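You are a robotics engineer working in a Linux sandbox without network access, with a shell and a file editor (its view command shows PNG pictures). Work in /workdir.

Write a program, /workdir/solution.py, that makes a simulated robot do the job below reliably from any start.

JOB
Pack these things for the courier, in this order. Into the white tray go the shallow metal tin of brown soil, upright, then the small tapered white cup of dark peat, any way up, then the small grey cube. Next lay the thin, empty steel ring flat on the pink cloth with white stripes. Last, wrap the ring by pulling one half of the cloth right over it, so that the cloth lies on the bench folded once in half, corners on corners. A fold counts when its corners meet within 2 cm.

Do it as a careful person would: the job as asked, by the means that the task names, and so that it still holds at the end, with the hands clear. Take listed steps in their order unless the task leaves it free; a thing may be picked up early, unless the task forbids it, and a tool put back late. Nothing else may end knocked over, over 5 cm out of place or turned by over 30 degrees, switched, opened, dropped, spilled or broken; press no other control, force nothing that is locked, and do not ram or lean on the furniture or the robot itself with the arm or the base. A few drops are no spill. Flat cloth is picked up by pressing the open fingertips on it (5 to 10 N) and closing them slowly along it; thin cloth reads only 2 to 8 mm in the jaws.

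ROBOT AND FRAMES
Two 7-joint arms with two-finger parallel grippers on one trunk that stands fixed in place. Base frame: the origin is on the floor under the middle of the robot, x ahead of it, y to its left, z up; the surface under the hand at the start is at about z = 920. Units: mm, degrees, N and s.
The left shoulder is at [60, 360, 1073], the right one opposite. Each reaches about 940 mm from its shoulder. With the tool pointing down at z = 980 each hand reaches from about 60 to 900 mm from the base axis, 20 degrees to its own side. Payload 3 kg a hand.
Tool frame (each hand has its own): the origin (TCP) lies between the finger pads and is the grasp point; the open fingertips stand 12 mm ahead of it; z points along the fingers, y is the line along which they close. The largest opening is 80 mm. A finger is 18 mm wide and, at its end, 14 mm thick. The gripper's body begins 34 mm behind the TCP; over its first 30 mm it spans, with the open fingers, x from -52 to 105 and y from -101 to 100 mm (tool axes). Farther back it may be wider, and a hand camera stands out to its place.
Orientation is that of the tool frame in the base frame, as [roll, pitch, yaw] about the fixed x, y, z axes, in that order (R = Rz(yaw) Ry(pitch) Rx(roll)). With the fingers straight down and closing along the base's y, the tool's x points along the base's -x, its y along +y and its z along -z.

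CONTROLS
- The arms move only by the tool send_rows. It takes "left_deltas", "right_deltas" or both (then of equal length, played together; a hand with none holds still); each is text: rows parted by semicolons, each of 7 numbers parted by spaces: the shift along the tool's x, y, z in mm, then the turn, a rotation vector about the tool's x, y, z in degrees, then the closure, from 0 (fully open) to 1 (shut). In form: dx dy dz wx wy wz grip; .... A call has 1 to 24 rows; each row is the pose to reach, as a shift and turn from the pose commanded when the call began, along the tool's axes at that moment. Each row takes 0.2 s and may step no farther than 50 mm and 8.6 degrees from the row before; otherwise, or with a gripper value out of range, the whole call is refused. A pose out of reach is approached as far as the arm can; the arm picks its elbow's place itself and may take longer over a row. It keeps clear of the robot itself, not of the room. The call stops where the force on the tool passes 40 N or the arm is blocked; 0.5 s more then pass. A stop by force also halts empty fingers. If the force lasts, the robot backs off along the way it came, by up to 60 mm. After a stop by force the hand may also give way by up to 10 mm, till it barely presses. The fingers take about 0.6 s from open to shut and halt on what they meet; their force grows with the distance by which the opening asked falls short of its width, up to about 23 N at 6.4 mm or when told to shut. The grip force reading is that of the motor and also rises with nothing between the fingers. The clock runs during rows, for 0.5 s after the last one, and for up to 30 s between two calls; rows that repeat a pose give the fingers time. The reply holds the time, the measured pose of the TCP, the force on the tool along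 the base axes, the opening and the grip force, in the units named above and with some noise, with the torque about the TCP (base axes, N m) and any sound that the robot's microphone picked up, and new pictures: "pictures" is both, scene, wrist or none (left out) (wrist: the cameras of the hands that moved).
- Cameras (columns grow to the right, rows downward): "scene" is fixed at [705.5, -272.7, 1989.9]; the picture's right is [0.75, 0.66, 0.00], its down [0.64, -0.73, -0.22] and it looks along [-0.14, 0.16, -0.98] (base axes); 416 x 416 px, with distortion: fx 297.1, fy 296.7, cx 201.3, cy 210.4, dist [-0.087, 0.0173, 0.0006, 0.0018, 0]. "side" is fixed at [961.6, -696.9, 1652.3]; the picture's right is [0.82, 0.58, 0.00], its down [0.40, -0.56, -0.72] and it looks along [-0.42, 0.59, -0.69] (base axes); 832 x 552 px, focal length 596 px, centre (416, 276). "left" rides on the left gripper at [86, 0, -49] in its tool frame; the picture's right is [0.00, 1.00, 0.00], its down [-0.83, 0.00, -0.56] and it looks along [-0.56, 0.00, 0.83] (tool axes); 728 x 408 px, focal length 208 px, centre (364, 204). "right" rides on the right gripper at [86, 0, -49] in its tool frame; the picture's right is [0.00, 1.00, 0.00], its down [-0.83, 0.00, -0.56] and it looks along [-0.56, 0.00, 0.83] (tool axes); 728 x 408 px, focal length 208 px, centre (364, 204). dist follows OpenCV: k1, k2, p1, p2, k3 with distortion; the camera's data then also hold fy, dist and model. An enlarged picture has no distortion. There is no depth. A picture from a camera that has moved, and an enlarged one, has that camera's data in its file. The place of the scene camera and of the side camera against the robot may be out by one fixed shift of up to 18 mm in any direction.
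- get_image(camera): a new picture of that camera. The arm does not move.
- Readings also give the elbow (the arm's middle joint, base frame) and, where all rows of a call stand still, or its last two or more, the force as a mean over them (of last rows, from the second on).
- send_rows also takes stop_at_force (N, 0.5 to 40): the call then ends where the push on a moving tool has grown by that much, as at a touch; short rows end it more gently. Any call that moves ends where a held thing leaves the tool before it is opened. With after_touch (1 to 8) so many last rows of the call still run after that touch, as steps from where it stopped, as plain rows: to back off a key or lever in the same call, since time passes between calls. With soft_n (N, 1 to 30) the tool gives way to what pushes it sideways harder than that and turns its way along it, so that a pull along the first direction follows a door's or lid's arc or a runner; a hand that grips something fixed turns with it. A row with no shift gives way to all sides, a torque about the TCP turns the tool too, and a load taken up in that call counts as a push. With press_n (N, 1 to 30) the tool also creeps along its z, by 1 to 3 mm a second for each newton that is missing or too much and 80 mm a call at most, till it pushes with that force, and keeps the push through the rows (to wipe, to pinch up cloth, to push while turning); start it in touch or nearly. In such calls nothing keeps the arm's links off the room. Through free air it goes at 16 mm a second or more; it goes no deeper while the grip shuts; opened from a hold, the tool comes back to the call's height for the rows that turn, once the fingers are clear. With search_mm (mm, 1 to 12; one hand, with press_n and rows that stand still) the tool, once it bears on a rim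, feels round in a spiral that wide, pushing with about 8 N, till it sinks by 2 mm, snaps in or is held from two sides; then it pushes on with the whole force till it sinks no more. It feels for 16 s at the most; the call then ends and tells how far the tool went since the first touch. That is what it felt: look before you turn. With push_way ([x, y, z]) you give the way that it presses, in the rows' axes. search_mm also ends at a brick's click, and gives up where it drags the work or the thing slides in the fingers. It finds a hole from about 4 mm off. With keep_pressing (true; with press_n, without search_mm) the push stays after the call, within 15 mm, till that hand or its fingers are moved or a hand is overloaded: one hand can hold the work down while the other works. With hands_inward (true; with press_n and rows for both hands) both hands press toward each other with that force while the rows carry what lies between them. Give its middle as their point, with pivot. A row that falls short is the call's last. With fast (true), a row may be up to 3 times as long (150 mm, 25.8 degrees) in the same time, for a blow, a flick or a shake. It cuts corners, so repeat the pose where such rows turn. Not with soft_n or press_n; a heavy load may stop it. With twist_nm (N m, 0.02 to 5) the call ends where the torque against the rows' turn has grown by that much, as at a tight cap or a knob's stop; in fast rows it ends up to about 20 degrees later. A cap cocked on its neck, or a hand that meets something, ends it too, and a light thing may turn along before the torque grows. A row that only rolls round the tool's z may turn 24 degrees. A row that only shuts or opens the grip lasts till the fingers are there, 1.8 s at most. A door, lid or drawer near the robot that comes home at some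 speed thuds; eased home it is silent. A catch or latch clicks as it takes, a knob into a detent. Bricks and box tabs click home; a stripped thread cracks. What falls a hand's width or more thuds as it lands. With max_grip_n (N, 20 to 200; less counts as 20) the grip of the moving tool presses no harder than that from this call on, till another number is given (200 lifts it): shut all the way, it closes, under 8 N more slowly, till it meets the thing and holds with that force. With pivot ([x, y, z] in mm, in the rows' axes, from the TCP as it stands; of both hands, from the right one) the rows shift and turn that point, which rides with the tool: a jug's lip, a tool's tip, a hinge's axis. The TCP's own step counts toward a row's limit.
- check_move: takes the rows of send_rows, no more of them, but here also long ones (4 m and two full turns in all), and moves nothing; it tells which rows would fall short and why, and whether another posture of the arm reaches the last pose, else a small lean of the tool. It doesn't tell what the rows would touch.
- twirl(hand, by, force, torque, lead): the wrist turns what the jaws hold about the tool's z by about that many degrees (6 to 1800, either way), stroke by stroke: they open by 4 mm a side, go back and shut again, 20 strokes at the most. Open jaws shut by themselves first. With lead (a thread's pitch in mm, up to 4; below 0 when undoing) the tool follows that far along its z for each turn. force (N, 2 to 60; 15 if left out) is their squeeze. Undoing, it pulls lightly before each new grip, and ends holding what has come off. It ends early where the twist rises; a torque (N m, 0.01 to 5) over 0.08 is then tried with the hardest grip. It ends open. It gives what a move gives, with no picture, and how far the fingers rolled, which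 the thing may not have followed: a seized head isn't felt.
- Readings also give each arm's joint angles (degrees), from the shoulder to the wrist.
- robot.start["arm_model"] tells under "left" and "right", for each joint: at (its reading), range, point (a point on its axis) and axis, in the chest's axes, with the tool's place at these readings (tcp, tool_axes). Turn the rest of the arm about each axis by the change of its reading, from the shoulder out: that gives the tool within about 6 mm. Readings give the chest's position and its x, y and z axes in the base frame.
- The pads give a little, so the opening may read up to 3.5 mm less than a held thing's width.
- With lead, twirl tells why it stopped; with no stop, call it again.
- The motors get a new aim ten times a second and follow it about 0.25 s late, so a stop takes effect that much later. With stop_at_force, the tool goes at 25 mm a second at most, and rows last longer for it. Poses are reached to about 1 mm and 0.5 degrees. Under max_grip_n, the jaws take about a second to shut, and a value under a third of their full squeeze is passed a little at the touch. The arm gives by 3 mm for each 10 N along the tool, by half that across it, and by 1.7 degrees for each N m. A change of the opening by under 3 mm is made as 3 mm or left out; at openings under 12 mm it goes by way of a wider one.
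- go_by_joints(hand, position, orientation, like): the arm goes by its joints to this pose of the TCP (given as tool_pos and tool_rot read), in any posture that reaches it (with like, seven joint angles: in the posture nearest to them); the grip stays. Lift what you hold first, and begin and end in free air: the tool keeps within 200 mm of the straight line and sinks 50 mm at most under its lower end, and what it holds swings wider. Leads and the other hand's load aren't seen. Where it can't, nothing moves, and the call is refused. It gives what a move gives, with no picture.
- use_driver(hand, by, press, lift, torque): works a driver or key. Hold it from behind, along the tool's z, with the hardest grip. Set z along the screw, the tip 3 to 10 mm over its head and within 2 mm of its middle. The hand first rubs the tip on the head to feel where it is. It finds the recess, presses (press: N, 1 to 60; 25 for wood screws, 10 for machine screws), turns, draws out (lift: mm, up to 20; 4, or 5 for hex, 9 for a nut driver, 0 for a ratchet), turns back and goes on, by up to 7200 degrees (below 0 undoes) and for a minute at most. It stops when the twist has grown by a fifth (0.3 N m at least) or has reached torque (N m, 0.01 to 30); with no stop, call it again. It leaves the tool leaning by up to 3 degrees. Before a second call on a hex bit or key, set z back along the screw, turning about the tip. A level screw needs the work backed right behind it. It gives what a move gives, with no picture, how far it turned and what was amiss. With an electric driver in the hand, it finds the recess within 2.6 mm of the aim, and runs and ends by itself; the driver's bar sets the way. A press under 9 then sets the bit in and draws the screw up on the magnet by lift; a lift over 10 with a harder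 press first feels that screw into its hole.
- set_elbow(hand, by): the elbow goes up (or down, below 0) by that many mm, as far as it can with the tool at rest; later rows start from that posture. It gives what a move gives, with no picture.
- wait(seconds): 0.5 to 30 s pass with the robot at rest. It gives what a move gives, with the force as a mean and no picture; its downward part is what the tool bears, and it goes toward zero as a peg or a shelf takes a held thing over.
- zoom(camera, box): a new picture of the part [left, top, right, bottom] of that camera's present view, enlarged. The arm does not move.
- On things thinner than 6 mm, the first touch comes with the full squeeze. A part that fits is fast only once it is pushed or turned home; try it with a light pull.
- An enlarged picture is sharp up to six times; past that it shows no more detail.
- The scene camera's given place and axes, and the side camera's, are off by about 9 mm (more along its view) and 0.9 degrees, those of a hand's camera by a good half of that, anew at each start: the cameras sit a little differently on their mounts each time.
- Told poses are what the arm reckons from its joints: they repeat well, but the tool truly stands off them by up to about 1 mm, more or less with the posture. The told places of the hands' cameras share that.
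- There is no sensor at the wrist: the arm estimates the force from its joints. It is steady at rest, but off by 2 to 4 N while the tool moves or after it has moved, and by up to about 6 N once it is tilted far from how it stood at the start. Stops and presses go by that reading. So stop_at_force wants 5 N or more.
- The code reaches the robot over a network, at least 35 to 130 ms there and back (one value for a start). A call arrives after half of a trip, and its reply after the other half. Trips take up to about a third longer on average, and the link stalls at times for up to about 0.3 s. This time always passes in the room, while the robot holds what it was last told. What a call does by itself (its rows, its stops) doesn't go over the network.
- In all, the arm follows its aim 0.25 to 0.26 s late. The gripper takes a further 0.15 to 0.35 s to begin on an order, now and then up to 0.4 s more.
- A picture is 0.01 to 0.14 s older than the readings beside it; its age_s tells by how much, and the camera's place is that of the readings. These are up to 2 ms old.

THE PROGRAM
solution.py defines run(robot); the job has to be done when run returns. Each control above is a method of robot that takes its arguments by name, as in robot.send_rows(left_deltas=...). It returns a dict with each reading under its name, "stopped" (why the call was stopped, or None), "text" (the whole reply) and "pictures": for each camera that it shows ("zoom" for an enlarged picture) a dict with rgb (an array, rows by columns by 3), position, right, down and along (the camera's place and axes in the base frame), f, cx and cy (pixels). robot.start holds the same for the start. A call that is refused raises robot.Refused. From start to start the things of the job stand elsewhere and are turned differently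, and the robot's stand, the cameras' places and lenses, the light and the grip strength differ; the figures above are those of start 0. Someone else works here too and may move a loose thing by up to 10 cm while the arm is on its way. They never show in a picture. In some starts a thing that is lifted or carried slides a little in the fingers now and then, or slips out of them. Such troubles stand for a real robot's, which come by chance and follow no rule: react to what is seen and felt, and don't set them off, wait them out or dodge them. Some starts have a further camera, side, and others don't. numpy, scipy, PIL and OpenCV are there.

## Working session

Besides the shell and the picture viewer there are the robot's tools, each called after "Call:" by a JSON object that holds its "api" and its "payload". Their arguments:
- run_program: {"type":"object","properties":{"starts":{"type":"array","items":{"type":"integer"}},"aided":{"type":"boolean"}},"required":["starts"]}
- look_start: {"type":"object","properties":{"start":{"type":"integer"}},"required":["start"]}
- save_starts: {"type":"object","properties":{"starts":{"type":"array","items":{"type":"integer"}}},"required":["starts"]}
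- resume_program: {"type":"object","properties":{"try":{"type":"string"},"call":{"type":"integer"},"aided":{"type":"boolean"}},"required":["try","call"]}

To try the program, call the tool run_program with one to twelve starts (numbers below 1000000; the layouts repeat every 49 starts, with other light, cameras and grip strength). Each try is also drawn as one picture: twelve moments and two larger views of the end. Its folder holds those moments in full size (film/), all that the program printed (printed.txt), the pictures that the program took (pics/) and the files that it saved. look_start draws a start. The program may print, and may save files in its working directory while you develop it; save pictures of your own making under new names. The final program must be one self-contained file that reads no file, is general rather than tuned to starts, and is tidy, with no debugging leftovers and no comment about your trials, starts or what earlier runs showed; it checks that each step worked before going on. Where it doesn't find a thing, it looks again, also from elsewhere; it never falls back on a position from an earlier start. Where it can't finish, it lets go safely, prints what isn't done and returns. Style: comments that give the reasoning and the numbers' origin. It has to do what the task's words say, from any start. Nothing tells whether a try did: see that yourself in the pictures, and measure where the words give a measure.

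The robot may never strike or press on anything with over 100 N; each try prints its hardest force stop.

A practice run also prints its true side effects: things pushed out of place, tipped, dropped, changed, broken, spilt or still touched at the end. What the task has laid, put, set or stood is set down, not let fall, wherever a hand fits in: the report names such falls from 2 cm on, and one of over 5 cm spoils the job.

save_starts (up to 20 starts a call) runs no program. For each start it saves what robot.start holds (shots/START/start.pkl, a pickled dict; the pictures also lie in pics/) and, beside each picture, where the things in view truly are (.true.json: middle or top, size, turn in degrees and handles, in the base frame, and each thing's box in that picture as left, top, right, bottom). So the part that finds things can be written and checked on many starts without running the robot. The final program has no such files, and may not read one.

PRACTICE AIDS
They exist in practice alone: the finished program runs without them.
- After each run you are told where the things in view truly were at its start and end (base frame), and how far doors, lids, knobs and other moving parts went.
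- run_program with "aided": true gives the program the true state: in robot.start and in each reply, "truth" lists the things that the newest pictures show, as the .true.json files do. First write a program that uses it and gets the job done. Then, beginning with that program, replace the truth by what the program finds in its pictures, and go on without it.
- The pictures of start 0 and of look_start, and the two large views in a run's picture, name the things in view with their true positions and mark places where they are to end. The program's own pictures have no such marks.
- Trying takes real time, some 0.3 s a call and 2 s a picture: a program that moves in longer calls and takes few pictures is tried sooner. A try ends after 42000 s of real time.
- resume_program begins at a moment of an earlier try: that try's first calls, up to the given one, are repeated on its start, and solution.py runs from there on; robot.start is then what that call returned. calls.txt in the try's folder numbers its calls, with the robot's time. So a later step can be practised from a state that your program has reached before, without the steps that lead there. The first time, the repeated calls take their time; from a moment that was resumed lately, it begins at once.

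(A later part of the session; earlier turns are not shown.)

```bash
cd /workdir/dev; cat a_base.py b_see.py
```

```text
"""Pack the tin, the cup and the cube into the tray, then wrap the ring in the cloth.

How it goes about it:
  1. Both hands look at the cloth from several sides. The pictures have to agree, which
     gives the true mounting of each camera; after that, places are good to about 1 mm.
  2. A thing is found by the outline of its top, in pictures redrawn as plans at that height.
  3. Grips, places and ways are chosen by the room that they leave round a model of the hand.
  4. Each step is looked at or felt before and after, and is done again if it went wrong.

Units are mm, degrees and N, in the base frame. A pose is [x, y, z, yaw, tilt, opening]: yaw 0
has the hand's camera on the robot's side, and a tilt above 0 raises the camera's side.
"""
import itertools
from contextlib import suppress
from dataclasses import dataclass, replace

import cv2
import numpy as np
from scipy.optimize import least_squares
from scipy.spatial import ConvexHull, cKDTree
from scipy.spatial.transform import Rotation

BENCH = 920.0  # height of the bench, from the job sheet
CLOTH_TOP, TRAY_FLOOR = BENCH + 2, BENCH + 4  # as felt by touch
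HANDS = ("left", "right")
SIDE = {"left": 1, "right": -1}
SHOULDER = {hand: np.array([60.0, 360 * SIDE[hand], 1073]) for hand in HANDS}
# A square that holds all that the hands can reach in front of the robot.
AREA_MIDDLE, AREA_HALF = np.array([600.0, 0.0]), 620


class Trouble(Exception):
    """A step went wrong; the caller looks again and tries anew."""


# ---------------------------------------------------------------- geometry

def heading(angle):
    """The level unit vector, or vectors, at this angle from the base's x."""
    angle = np.radians(angle)
    return np.stack([np.cos(angle), np.sin(angle)], -1)


def bearing(vector):
    return np.degrees(np.arctan2(vector[..., 1], vector[..., 0]))


def wrap(angle, period=360):
    return (angle + period / 2) % period - period / 2


def norm(vectors):
    return np.sqrt((vectors * vectors).sum(-1))


def unit(vector):
    return vector / norm(vector)


def spin(angle):
    """Columns: the level axes of a frame that is turned by this angle."""
    return np.stack([heading(angle), heading(angle + 90)], -1)


def grid(*values):
    """All combinations of these values, one to a row."""
    return np.array(list(itertools.product(*values)), float)


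def axes(poses):
    """The tool's axes, as columns, at one pose or many."""
    yaw, tilt = np.radians(poses[..., 3]), np.radians(poses[..., 4])
    cy, sy, ct, st = np.cos(yaw), np.sin(yaw), np.cos(tilt), np.sin(tilt)
    return np.stack([np.stack([-cy * ct, -sy * ct, st], -1),
                     np.stack([-sy, cy, 0 * cy], -1),
                     np.stack([-cy * st, -sy * st, -ct], -1)], -1)


def carried(points, poses):
    """Where points of the tool frame are at one pose or many."""
    return points @ np.swapaxes(axes(poses), -1, -2) + poses[..., None, :3]


def at_height(pose, z):
    return np.r_[pose[:2], z, pose[3:]]


def opened(pose, opening):
    return np.r_[pose[:5], opening]


def block(x, y, z, pitch=12):
    """Points on the faces of a box with these ranges."""
    ranges = np.sort([x, y, z], 1)
    points = grid(*(np.linspace(a, b, int(np.ceil((b - a) / pitch)) + 1) for a, b in ranges))
    return points[((points == ranges[:, 0]) | (points == ranges[:, 1])).any(1)]


def drum(radius, heights):
    """Points on a cylinder round the z axis."""
    rim = radius * heading(np.arange(0, 360, 22.5))
    return np.vstack([np.c_[rim, np.full(len(rim), z)] for z in heights])


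# The hand's parts in its tool frame. The job sheet gives only the box round them all, too
# coarse beside the rail; these sizes are read from pictures of one hand taken by the other.
BODY = [block((-22, 22), (-102, 102), (-34, -112), 22),  # housing
        block((-53, -30), (-18, 18), (-44, -83), 20),  # box on its back
        drum(21, (-17, 17))[:, [0, 2, 1]] + (94, 0, -67),  # camera, with 3 mm for its mounting
        block((-30, 30), (20, 90), (-115, -155), 40),  # button head
        drum(45, (-110, -140, -170, -210))]  # wrist


def fingers(opening):
    """The two fingers: 15 mm thick at the pad, flaring to 27 mm at the root."""
    section = np.array([(0, 12), (15, 12), (0, 3), (15, 3), (0, -6), (16, -6), (21, -14),
                        (27, -22), (15, -22), (27, -34), (15, -34)], float)
    return [np.array([(x, side * (opening / 2 + y), z) for x in (-9.5, 0, 9.5) for y, z in section])
            for side in (-1, 1)]


def hand_points(opening):
    return np.vstack(fingers(opening) + BODY)


# ---------------------------------------------------------------- the things

@dataclass(frozen=True, eq=False)
class Kind:
    """A thing's shape: an upright prism on a rectangle with round corners (or a circle).

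    Shapes of one name are equal: they are the same thing, standing or lying.
    """
    name: str
    half: tuple  # half of its length and width
    corner: float  # radius of the corners
    height: float
    rim: float  # how far inside the outline the middle of its bright rim runs
    period: float  # the turn after which it looks the same; 0 if round
    grip: float = 0  # height of the grip above its foot
    dome: float = 0  # how far its top rises over the outline that is seen from above
    taper: float = 0  # the angle by which its sides close in along its length

    def __eq__(self, other):
        return isinstance(other, Kind) and self.name == other.name

    def __hash__(self):
        return hash(self.name)


# Sizes as measured on the things. The grips keep the fingertips (12 mm below the grip) off
# the bench and lie above the middle, so that the thing hangs steadily.
TIN = Kind("tin", (30, 30), 30, 28, 0.5, 0, 19)
CUP = Kind("cup", (23, 23), 23, 40, 1.8, 0, 31)
LYING_CUP = Kind("cup", (22, 19), 3, 44, 0, 360, 18, dome=24, taper=10)
CUBE = Kind("cube", (25, 25), 0, 50, 0, 90, 35)
RING = Kind("ring", (32, 32), 32, 20, 1.0, 0, 16)
TRAY = Kind("tray", (95, 85), 14, 30, 0.5, 180)
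PEG = Kind("something", (10, 10), 10, 40, 0, 0)  # stands for what is felt but not seen
TRAY_WALL = 8  # the tray's wall leans, and takes this much of its floor


@dataclass
class Thing:
    kind: Kind
    xy: np.ndarray
    yaw: float = 0.0
    foot: float = BENCH
    score: float = 0.0  # how well it matched the pictures, 0 to 1

    def beside(self, points):
        """Level distance of points from the outline; below 0 inside."""
        kind = self.kind
        q = abs((points[..., :2] - self.xy) @ spin(self.yaw)) - np.subtract(kind.half, kind.corner)
        return norm(np.maximum(q, 0)) + np.minimum(q.max(-1), 0) - kind.corner

    def gap(self, points):
        """Distance of points from the thing; of the tray, from its wall."""
        side = self.beside(points)
        if self.kind is TRAY:
            side = abs(side + TRAY_WALL / 2) - TRAY_WALL / 2
        return corner_gap(side, points[..., 2] - self.foot - self.kind.height)

    def outline(self, inset=0.0, pitch=1.0):
        """Points along the outline, from the thing's middle, and the angles of their normals."""
        core, radius = np.subtract(self.kind.half, self.kind.corner), self.kind.corner - inset
        corners = core * [(1, 1), (-1, 1), (-1, -1), (1, -1)]
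        points, normals = [], []
        for i in range(4):
            bend = 90 * i + np.linspace(0, 90, int(radius * np.pi / 2 / pitch), endpoint=False)
            a, b = corners[[i, (i + 1) % 4]] + radius * heading(90 * i + 90)
            side = np.linspace(a, b, int(norm(b - a) / pitch), endpoint=False)
            points += [corners[i] + radius * heading(bend), side]
            normals += [bend, np.full(len(side), 90 * i + 90)]
        (x, y), normals = np.vstack(points).T, np.concatenate(normals)
        y = y * (1 - np.tan(np.radians(self.kind.taper)) * x / self.kind.half[1])
        normals = normals - self.kind.taper * np.sin(np.radians(normals))
        return np.c_[x, y] @ spin(self.yaw).T, normals + self.yaw

    def points(self):
        """Points on its side, from foot to top."""
        rim = self.xy + self.outline(pitch=10)[0]
        return np.vstack([np.c_[rim, np.full(len(rim), self.foot + z)]
                          for z in np.linspace(0, self.kind.height, 3)])


def corner_gap(side, above):
    """Distance from a prism, given the distances beside it and above its top."""
    return np.where((side > 0) & (above > 0), np.hypot(side, above), np.maximum(side, above))


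@dataclass
class Rail:
    """The blue socket rail: a long prism with sloping sides, cut off square at its near end."""
    xy: np.ndarray  # middle of the near end
    yaw: float  # the way it runs from there
    # Its section, by triangulation: half widths at the foot and the top, its height, and the
    # height of the upright lip at its foot.
    FOOT, TOP, HEIGHT, LIP = 131.0, 23.0, 130.0, 10.0

    def gap(self, points):
        q = (points[..., :2] - self.xy) @ spin(self.yaw)
        side, z = abs(q[..., 1]) - self.FOOT, points[..., 2] - BENCH
        run, rise = self.FOOT - self.TOP, self.HEIGHT - self.LIP
        slope = (side * rise + (z - self.LIP) * run) / np.hypot(rise, run)
        return corner_gap(-q[..., 0], np.maximum(np.maximum(slope, side), z - self.HEIGHT))

class Clutter:
    """Things that are none of the job's: a patch of the bench, all taken as of one height."""

    def __init__(self, sheet, patch, height):
        self.sheet, self.height = sheet, height
        self.distance = sheet.cell * cv2.distanceTransform((~patch).astype(np.uint8), cv2.DIST_L2, 5)

    def gap(self, points):
        cells = ((points[..., :2] - self.sheet.origin[:2]) / self.sheet.cell).round().astype(int)
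        cells = cells.clip(0, self.sheet.count - 1)
        side = np.minimum(self.distance[cells[..., 1], cells[..., 0]], 1000)
        return corner_gap(side, points[..., 2] - BENCH - self.height)


class Column:
    """An arm's own base and shoulder, which stand within 100 mm of its first axis."""

    def __init__(self, hand):
        self.xy = SHOULDER[hand][:2]

    def gap(self, points):
        return norm(points[..., :2] - self.xy) - 100




# ---------------------------------------------------------------- pictures

class Camera:
    """What is learnt about one camera: its colour cast, and how it truly sits on its mount."""

    def __init__(self, rgb, shift, turn):
        # Most of the room is black, grey or white, so near-neutral pixels show the cast.
        pixels = rgb.reshape(-1, 3)[::7].astype(float)
        high, low = pixels.max(1), pixels.min(1)
        neutral = pixels[(high > 20) & (high < 250) & (high - low < 0.25 * high)]
        self.cast = np.median(neutral / neutral.mean(1, keepdims=True), 0)
        self.mount = np.zeros(6)  # shift and turn against the told pose, in the camera's axes
        self.doubt = np.repeat([shift, turn], 3)  # how large these are likely to be


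class View:
    """One picture, with the pixels marked that the robot's own parts don't hide."""

    def __init__(self, camera, picture, parts):
        self.camera = camera
        rgb = picture["rgb"]
        # A clipped pixel has lost its cast already.
        balanced = np.where(rgb.min(2, keepdims=True) > 250, 255, rgb / camera.cast)
        self.rgb = balanced.clip(0, 255).astype(np.uint8)
        # The told centre counts from the picture's corner, OpenCV from the first pixel's middle.
        self.lens = np.array([[picture["f"], 0, picture["cx"] - 0.5],
                              [0, picture["f"], picture["cy"] - 0.5], [0, 0, 1]])
        self.told = (np.array(picture["position"], float),
                     np.array([picture["right"], picture["down"], picture["along"]], float).T)
        self.parts = parts
        self.mask()

    def frame(self, mount=None):
        """The camera's true place and axes."""
        mount = self.camera.mount if mount is None else mount
        place, told = self.told
        return place + told @ mount[:3], told @ Rotation.from_rotvec(mount[3:], degrees=True).as_matrix()

    def mask(self):
        place, frame = self.frame()
        hidden = np.zeros(self.rgb.shape[:2], np.uint8)
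        for part in self.parts:
            q = (part - place) @ frame @ self.lens.T
            q = q[q[:, 2] > 10]
            if len(q) > 2 and norm(part.mean(0) - place) > 40:  # not the camera's own case
                cv2.fillConvexPoly(hidden, cv2.convexHull((q[:, :2] / q[:, 2:]).astype(np.int32)), 1)
        hidden[[0, -1]] = hidden[:, [0, -1]] = 1
        self.open = 1 - cv2.dilate(hidden, np.ones((7, 7), np.uint8))

    def sharpness(self, points):
        """Pixels to the millimetre, roughly, on a level face at these points."""
        way = self.frame()[0] - points
        return self.lens[0, 0] * np.sqrt(np.maximum(way[..., 2], 0) / norm(way) ** 3)

    def weight(self, points):
        """How much the view counts there; beyond 1.5 pixels to the mm there is no more to gain."""
        return np.minimum(self.sharpness(points), 1.5) ** 2

    def plan(self, sheet):
        """The picture redrawn on the sheet, and which of the sheet's cells it shows."""
        place, frame = self.frame()
        warp = self.lens @ frame.T @ np.c_[sheet.cell * np.eye(3)[:, :2], sheet.origin - place]
        size, back = (sheet.count, sheet.count), cv2.WARP_INVERSE_MAP
        rgb = self.rgb
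        crowding = self.sharpness(np.r_[sheet.middle, sheet.z]) * sheet.cell
        if crowding > 1.5:  # several pixels to a cell: thin rims would break up
            rgb = cv2.GaussianBlur(rgb, (0, 0), 0.4 * crowding)
        image = cv2.warpPerspective(rgb, warp, size, flags=back | cv2.INTER_CUBIC,
                                    borderMode=cv2.BORDER_REPLICATE)
        shown = cv2.warpPerspective(self.open, warp, size, flags=back | cv2.INTER_NEAREST) > 0
        cells = np.arange(sheet.count)
        return image, shown & (warp[2, 0] * cells + warp[2, 1] * cells[:, None] + warp[2, 2] > 0)


class Sheet:
    """A level square of cells at height z; columns run along x, rows along y."""

    def __init__(self, middle, half, z, cell):
        self.middle, self.z, self.cell = np.array(middle[:2], float), z, cell
        self.count = 2 * int(half / cell) + 1
        self.origin = np.r_[self.middle - self.count // 2 * cell, z]

    def place(self, cells):
        """Places of cells that are given as (column, row)."""
        return self.origin[:2] + np.asarray(cells) * self.cell

    def points(self):
        """All the cells' places, with their height."""
        places = self.place(np.indices((self.count, self.count)).T)
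        return np.dstack([places, np.full(places.shape[:2], self.z)])

    def places(self, mask):
        return self.place(np.argwhere(mask)[:, ::-1])

    def disc(self, width):
        cells = 2 * int(width / self.cell / 2) + 1
        return cv2.getStructuringElement(cv2.MORPH_ELLIPSE, (cells, cells))

    def grown(self, mask, by):
        return cv2.dilate(mask.astype(np.uint8), self.disc(2 * by)) > 0
< truncated lines 354-427 >
...s(view, middle))]
    if len(seen) < 4:
        return False
    # One more unknown for each view: how far bright parts bloom into dark ones.
    doubt = np.concatenate([camera.doubt for camera in cameras] + [np.ones(len(seen))])
    x = np.zeros(len(doubt))

    def landing(view, rays, mount):
        place, frame = view.frame(mount)
        way = rays @ frame.T
        return place[:2] + way[:, :2] * (CLOTH_TOP - place[2]) / way[:, 2:]

    for gate in (70, 50, 35, 25, 16, 10, 6, 4, 3, 3):
        sets = []
        for k, (view, rays, normals, outer) in enumerate(seen):
            if gate > 20:  # the stripes repeat every 60 mm: leave them out till the fit is near
                rays, normals = rays[outer], normals[outer]
            first, bloom = 6 * cameras.index(view.camera), 6 * len(cameras) + k
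            mount = x[first:first + 6]
            points = landing(view, rays, mount)
            rates = np.zeros((len(points), 2, len(x)))
            for i, step in enumerate(np.eye(6) * 0.01):
                rates[..., first + i] = (landing(view, rays, mount + step) - points) / 0.01
            rates[..., bloom] = normals
            points += x[bloom] * normals
            sets.append((points, normals, rates, cKDTree(np.c_[points, 2 * gate * normals])))
        matrix, pull, shares = np.diag(doubt ** -2.0), -x / doubt ** 2, []
        for (pa, na, ra, ta), (pb, nb, rb, tb) in itertools.permutations(sets, 2):
            far, b = tb.query(ta.data[::6], distance_upper_bound=gate)
            a, b = 6 * np.flatnonzero(np.isfinite(far)), b[np.isfinite(far)]
            normals = (na[a] + nb[b]) / 2
            misses = ((pa[a] - pb[b]) * normals).sum(1)
            rates = np.einsum("ij,ijk->ik", normals, ra[a] - rb[b])
            weights = 1 / (gate ** 2 + 9 * misses ** 2)
            matrix += rates.T @ (rates * weights[:, None])
            pull -= rates.T @ (misses * weights)
            shares.append(6 * len(a) / max(1, min(len(pa), len(pb))))
        x += np.linalg.solve(matrix, pull)
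    log("calibrated", np.mean(shares), x)
    if np.mean(shares) < 0.5:
        return False
    for i, camera in enumerate(cameras):
        camera.mount = x[6 * i:6 * i + 6]
    for view in views:
        view.mask()
    return True


# ---------------------------------------------------------------- finding things

def edge_field(grey, cell):
    """Edge directions as (cos, sin) of the doubled angle, of length near 1 on any clear edge.

    Doubling makes both flanks of a thin rim count alike, on a dark bench as in a glare.
    """
    gx, gy = slopes(blur(np.log(grey + 25), 0.7))
    size = np.hypot(gx, gy) + 1e-6
    width = max(0.7, 1.3 / cell)
    field = blur(np.dstack([(gx * gx - gy * gy) / size, 2 * gx * gy / size]), width)
    peak = cv2.dilate(blur(size, width), np.ones((2 * int(2 * width) + 1,) * 2, np.uint8))
    return field / (peak + 0.012 * cell)[..., None]  # 1.2 % a millimetre is grain, not an edge


def match(kind, views, middle, reach, cell, yaws, foot):
    """How well the kind's top fits at each place within reach: sheet, scores and best yaws."""
    margin = int(np.hypot(*kind.half) / cell) + 3
    sheet = Sheet(middle, reach + margin * cell, foot + kind.height - kind.dome, cell)
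    weights = [view.weight(np.r_[sheet.middle, sheet.z]) for view in views]
    if reach > 200:  # no view is the best all over the bench
        weights = np.ones(len(views))
    sums = np.zeros((sheet.count, sheet.count, 4), np.float32)
    for view, weight in zip(views, weights):
        image, shown = view.plan(sheet)
        if shown.any():
            colours = Colours(image)
            shown &= ~sheet.shrunk(colours.blue, 3 + cell)  # the rail hides what is behind it
            layers = [edge_field(colours.grey, cell), colours.inside(kind), shown]
            sums += np.float32(weight) * shown[..., None] * np.dstack(layers)
    means = sums / (sums[..., 3:] + np.float32(0.05 * max(weights) + 1e-9))
    size = 2 * margin + 1
    cells = (np.indices((size, size)).T - margin) * cell
    scores = []
    for yaw in yaws:
        model = Thing(kind, np.zeros(2), yaw)
        points, normals = model.outline(kind.rim, cell / 2)
        line = np.zeros((2, size, size), np.float32)
        column, row = np.round(points / cell + margin).astype(int).T
        for layer, values in zip(line, heading(2 * normals).T):
            np.add.at(layer, (row, column), values / len(points))
        core = (model.beside(cells) < -8).astype(np.float32)
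        *edges, coloured, shown = (cv2.matchTemplate(means[..., i].copy(), kernel, cv2.TM_CCORR)
                                   for i, kernel in enumerate([*line, core / core.sum(), core / core.sum()]))
        # Most of what shows of the inside has to be of the right colour; half of a tray may be filled.
        colour = coloured / np.maximum(shown, 0.4) / (0.5 if kind is TRAY else 0.7)
        scores.append(sum(edges) * np.minimum(colour, 1))
    origin = sheet.place([margin, margin])
    return origin, np.max(scores, 0), np.asarray(yaws)[np.argmax(scores, 0)]


def spot(kind, views, middle, reach, others, foot=BENCH):
    """The best match for a kind near a place and apart from the others: coarsely, then finely."""
    cell = 3.0 if kind is TRAY else 2.0
    step = np.degrees(1.6 * cell / np.hypot(*kind.half))  # moves the corners by 1.6 cells
    origin, scores, yaws = match(kind, views, middle, reach, cell, np.arange(0, kind.period or 1, step), foot)
    places = origin + cell * np.indices(scores.shape).T
    for other in others:
        if TRAY not in (kind, other.kind) and other.kind != kind:
            scores[other.beside(places) < kind.half[0] - 10] = 0
    peaks = np.argwhere((scores == cv2.dilate(scores, np.ones((11, 11), np.uint8))) & (scores > 0.5 * scores.max()))
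    best = Thing(kind, np.array(middle[:2], float))
    for row, column in sorted(peaks, key=lambda peak: -scores[tuple(peak)])[:4]:
        near = yaws[row, column] + step * np.linspace(-1, 1, 9) if kind.period else [0.0]
        corner, fine, fine_yaws = match(kind, views, places[row, column], 5, 0.7, near, foot)
        if fine.max() > best.score:
            top = np.argwhere(fine > 0.95 * fine.max()).mean(0)
            best = Thing(kind, corner + 0.7 * top[::-1], fine_yaws.flat[fine.argmax()], foot, float(fine.max()))
    return best


def agreed(views, sheet, test):
    """For each cell: in how many views it passes the test, and how many show it."""
    passed, seen = np.zeros((2, sheet.count, sheet.count), int)
    for view in views:
        image, shown = view.plan(sheet)
        passed += test(Colours(image)) & shown
        seen += shown
    return passed, seen


def cloth_patch(views, sheet):
    """The cells that the cloth covers, by the vote of the views, and the cells that they show."""
    votes = np.zeros((sheet.count, sheet.count))
    seen = np.zeros(votes.shape, bool)
    for view in views:
        image, shown = view.plan(sheet)
        colours = Colours(image)
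        pink = sheet.grown(sheet.shrunk(colours.pink & shown, 4), 4)
        if pink.any():
            # The stripes, one of them along an edge, are about 12 mm wide; white that is over
            # 20 mm wide is a glare or the tray.
            white = (colours.grey > 0.65 * np.median(colours.grey[pink])) & ~pink
            white &= ~sheet.grown(sheet.shrunk(white, 10), 12) & sheet.grown(pink, 15)
            votes += view.weight(sheet.points()) * shown * np.where(pink | white, 1, -1)
            seen |= shown
    patch = sheet.shrunk(sheet.grown(votes > 0, 3), 3)
    return largest(sheet.grown(sheet.shrunk(patch, 2), 2)), seen


def farthest(places, way):
    """The place that lies farthest along this way."""
    reach = places @ way / norm(way)
    return places[reach > reach.max() - 2].mean(0)


def pinkness(views, sheet):
    """For each cell: 1 where the views show pink, -1 where they show something else, 0 if unseen."""
    votes = total = 0
    for view in views:
        image, shown = view.plan(sheet)
        weight = view.weight(sheet.points()) * shown
        votes, total = votes + weight * np.where(Colours(image).pink, 1, -1), total + weight
    return (votes / (total + 0.02)).astype(np.float32)


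def pink_body(views, sheet):
    """The cells that the views show pink, without specks, and with the stripes between them."""
    pink = sheet.grown(sheet.shrunk(pinkness(views, sheet) > 0, 3), 3)
    return largest(sheet.shrunk(sheet.grown(pink, 12), 12))


def pink_corners(views, middle, half=340, cell=1.5):
    """The four corners of the cloth's pink, anticlockwise; None if no cloth is seen."""
    sheet = Sheet(middle, half, CLOTH_TOP, cell)
    places = sheet.places(pink_body(views, sheet))
    if len(places) * cell ** 2 < 130 * 130:  # more than a pink card
        return None
    yaw = cv2.minAreaRect(places.astype(np.float32))[2]
    return np.array([farthest(places, heading(yaw + 45 + 90 * i)) for i in range(4)])


def cloth_corner(views, near, outward):
    """The cloth's corner that points this way, within 40 mm of a place; None if it isn't seen."""
    sheet = Sheet(near, 80, CLOTH_TOP, 1.0)
    patch, seen = cloth_patch(views, sheet)
    if patch.any():
        corner = farthest(sheet.places(patch), outward)
        if norm(corner - near) < 40 and not (norm(sheet.places(~seen) - corner) < 6).any():
            return corner
    return None


def pink_reach(views, place, way, width):
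    """How far the pink reaches beyond a place, along a strip of this width; None if there is none."""
    sheet = Sheet(place, 70, CLOTH_TOP, 1.0)
    beyond, aside = ((sheet.places(pink_body(views, sheet)) - place) @ spin(bearing(way))).T
    beyond = beyond[abs(aside) < width / 2]
    return beyond[beyond > beyond.max() - 2].mean() if len(beyond) else None


class Cloth:
    """The cloth as it lay open: its corners, and its pink pattern, which no glare can add to."""
    SEARCH = 30  # half of the stripes' spacing

    def __init__(self, views, near):
        self.pink = pink_corners(views, near)
        if self.pink is None:
            raise Trouble("the cloth is not to be seen")
        self.sheet = sheet = Sheet(self.pink.mean(0), 330, CLOTH_TOP, 1.0)
        self.pattern = pinkness(views, sheet)
        # A white stripe may run along an edge. Its median width is taken, as a glare spoils parts of it.
        hem = sheet.places(cloth_patch(views, sheet)[0] & ~pink_body(views, sheet))
        self.corners = self.pink.copy()
        for ends in ([0, 1], [1, 2], [2, 3], [3, 0]):
            a, b = self.pink[ends]
            outward, along = ((hem - a) @ spin(bearing(b - a) - 90)).T
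            counts = np.histogram(along[abs(outward) < 25], 10, (0, norm(b - a)))[0]
            self.corners[ends] += np.median(counts) / (norm(b - a) / 10) * heading(bearing(b - a) - 90)
        self.middle = self.corners.mean(0)
        self.side = norm(self.corners - np.roll(self.corners, 1, 0)).mean()

    def bulge(self, views, place, outward):
        """The edges are wavy: how far the one that should pass through this place lies beyond it."""
        reach = pink_reach(views, place, outward, 18)  # the width of a finger
        hem = ((self.corners - self.pink) @ outward).max()
        return 0.0 if reach is None else np.clip(reach + hem, -12, 12)

    def shift(self, views, place, half=60):
        """How far the cloth round this place has moved since; None if that can't be told."""
        now = pinkness(views, Sheet(place, half, CLOTH_TOP, 1.0))
        size = len(now) + 2 * self.SEARCH
        then = cv2.getRectSubPix(self.pattern, (size, size), tuple(map(float, place - self.sheet.origin[:2])))
        scores = cv2.matchTemplate(then, now, cv2.TM_CCORR) / (abs(now).sum() + 1)
        best = self.SEARCH - np.argwhere(scores > scores.max() - 0.01)[:, ::-1]
        log("  cloth shift", place, scores.max(), best.mean(0), np.ptp(best, axis=0))
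        # A score of 0.7 is 85 % of the cells alike. With an edge out of sight the peak is a long ridge.
        clear = scores.max() > 0.7 and np.ptp(best, axis=0).max() < 15 and abs(best).max() < self.SEARCH
        return best.mean(0) if clear else None


def find_clutter(views, known):
    """Bags, bungs and the like (up to 30 mm high), and wooden things (the stamp: 80 mm)."""
    def patch(height, test):
        sheet = Sheet(AREA_MIDDLE, AREA_HALF, BENCH + height, 4.0)
        passed, seen = agreed(views, sheet, test)
        apart = np.all([near(sheet.points() - [0, 0, height]) > 25 for near in known], 0)
        # A glare lies elsewhere in each view, so only real things pass in nearly all of them.
        return sheet, sheet.grown(sheet.shrunk((passed >= 0.8 * seen) & (seen > 2) & apart, 4), 10)

    return [Clutter(*patch(10, lambda colours: colours.warm | (colours.grey > 160) & ~colours.pink), 30),
            Clutter(*patch(50, lambda colours: colours.warm), 80)]


def find_rail(views):
    """Fit the rail so that the rays along the border of its blue just graze it."""
    sheet = Sheet(AREA_MIDDLE + [200, 0], AREA_HALF + 300, BENCH + 20, 6.0)
    passed, seen = agreed(views, sheet, lambda colours: colours.blue | (colours.grey > 170))
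    blue = agreed(views, sheet, lambda colours: colours.blue)[0]
    # The sockets on it are white. The fit starts from the blue patch that all views agree on.
    patch = largest(sheet.shrunk((passed == seen) & (blue >= 2), 6))
    if patch.sum() * sheet.cell ** 2 < 200 * 200:
        return None
    places = sheet.places(patch)
    starts, ways = [], []
    for view in views:
        mask = largest(cv2.morphologyEx(Colours(view.rgb).blue.astype(np.uint8), cv2.MORPH_OPEN, np.ones((3, 3))))
        if mask.sum() > 2000:
            pixels = cv2.findContours(mask.astype(np.uint8), cv2.RETR_EXTERNAL, cv2.CHAIN_APPROX_NONE)[0][0][::3, 0]
            pixels = pixels[view.open[pixels[:, 1], pixels[:, 0]] > 0]
            place, frame = view.frame()
            ways.append(np.c_[pixels, np.ones(len(pixels))] @ np.linalg.inv(view.lens).T @ frame.T)
            starts.append(np.tile(place, (len(pixels), 1)))
    starts, ways = np.vstack(starts)[:, None], np.vstack(ways)[:, None]
    heights = BENCH + np.linspace(0, Rail.HEIGHT, 14)[:, None]
    rays = starts + ways * (heights - starts[..., 2:]) / ways[..., 2:]
    rays = rays[(ways[:, 0, 2] < 0) & (norm(rays[:, 0, :2]) < 1300)]

    def misses(x):
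        return Rail(x[:2], x[2]).gap(rays).min(1).clip(-60, 60)

    def guess(yaw):
        along, across = ((places @ spin(yaw)).T)
        near_side = np.percentile(across, 1 if across.mean() > 0 else 99)
        return np.r_[spin(yaw) @ [np.percentile(along, 0.5), near_side + np.sign(across.mean()) * Rail.FOOT], yaw]

    x = min(map(guess, range(-90, 90, 4)), key=lambda x: np.minimum(abs(misses(x)), 25).sum())
    for scale in (10, 2):
        x = least_squares(misses, x, loss="cauchy", f_scale=scale, x_scale=[1, 1, 0.2]).x
    return Rail(x[:2], x[2])
```

```bash
cd /workdir/dev; sed -n 98,185p b_see.py
```

```text
        cells = 2 * int(width / self.cell / 2) + 1
        return cv2.getStructuringElement(cv2.MORPH_ELLIPSE, (cells, cells))

    def grown(self, mask, by):
        return cv2.dilate(mask.astype(np.uint8), self.disc(2 * by)) > 0

    def shrunk(self, mask, by):
        return ~self.grown(~mask, by)


def largest(mask):
    count, labels, stats, _ = cv2.connectedComponentsWithStats(mask.astype(np.uint8))
    return labels == 1 + stats[1:, cv2.CC_STAT_AREA].argmax() if count > 1 else mask


class Colours:
    """Colour classes of a balanced picture. They go by ratios, as the exposure varies widely.

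    red and blue are the excesses over green, as shares of the red channel. Measured: the cloth
    has 0.2 to 0.4 and about 0.1, the soil 0.14 to 0.24 and about -0.1, the peat under 0.12.
    """

    def __init__(self, image):
        r, g, b = image.astype(np.float32).transpose(2, 0, 1)
        red, blue = (r - g) / (r + 5), (b - g) / (r + 5)
        self.grey = (r + g + b) / 3
        self.pink = (red > 0.1) & (blue > 0.03) & (blue < 1.3 * red) & (r > 80)
        self.brown = (red > 0.115) & (red < 0.33) & (blue < -0.03) & (r > 35)
        self.blue = (b > 1.2 * r) & (b > 1.1 * g) & (b > 50)
        self.neutral = (abs(red) < 0.1) & (abs(blue + 0.01) < 0.1)
        self.warm = (r > 1.5 * b) & (red > 0.18) & (r > 90)  # wood and red rubber

    def inside(self, kind):
        """Where the picture has the colour of what lies within this kind's top outline."""
        if kind is TIN:
            return self.brown
        if kind is CUP:
            return (self.grey < 135) & ~self.blue & ~self.warm
        if kind is RING:  # empty: it shows the bench or the cloth
            return ~self.brown & ~self.blue
        return self.neutral & (self.grey > (70 if kind is CUBE else 120))


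def blur(image, sigma):
    return cv2.GaussianBlur(image, (0, 0), sigma)


def slopes(image):
    return cv2.Sobel(image, -1, 1, 0, scale=1 / 8), cv2.Sobel(image, -1, 0, 1, scale=1 / 8)


# ---------------------------------------------------------------- calibration

def cloth_edges(view, middle):
    """Edges on and round the cloth: their rays, their normals, and which are its outline."""
    sheet = Sheet(middle, 260, CLOTH_TOP, 1.0)
    image, shown = view.plan(sheet)
    pink = sheet.shrunk(Colours(image).pink & shown, 4)
    green = blur(image[..., 1].astype(np.float32), 1.6)  # tells pink from both white and black
    gx, gy = slopes(green)
    # Edges of at least 2.5 to 5 grey levels a millimetre; the weave has less.
    edges = cv2.Canny((64 * gx).astype(np.int16), (64 * gy).astype(np.int16), 160, 320, L2gradient=True)
    edges = (edges > 0) & sheet.grown(pink, 15) & sheet.shrunk(shown, 4)
    if edges.sum() < 300 or not pink.any():
        return None
    normals = np.c_[gx[edges], gy[edges]]
    outer = cv2.erode(green, sheet.disc(11))[edges] < 0.6 * np.median(green[pink])
    place, frame = view.frame()
    points = np.c_[sheet.places(edges), np.full(len(normals), sheet.z)]
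    return (points - place) @ frame, normals / norm(normals)[:, None], outer


def calibrate(views, middle):
    """Set the cameras' mounts so that the cloth's edges fall together in all views.

    Returns whether they do: over half of them (as a rule 80 %) have a partner within 3 mm.
    """
    cameras = list({id(view.camera): view.camera for view in views}.values())
    seen = [(view, *edges) for view in views if (edges := cloth_edges(view, middle))]
    if len(seen) < 4:
        return False
    # One more unknown for each view: how far bright parts bloom into dark ones.
    doubt = np.concatenate([camera.doubt for camera in cameras] + [np.ones(len(seen))])
    x = np.zeros(len(doubt))

    def landing(view, rays, mount):
        place, frame = view.frame(mount)
        way = rays @ frame.T
```

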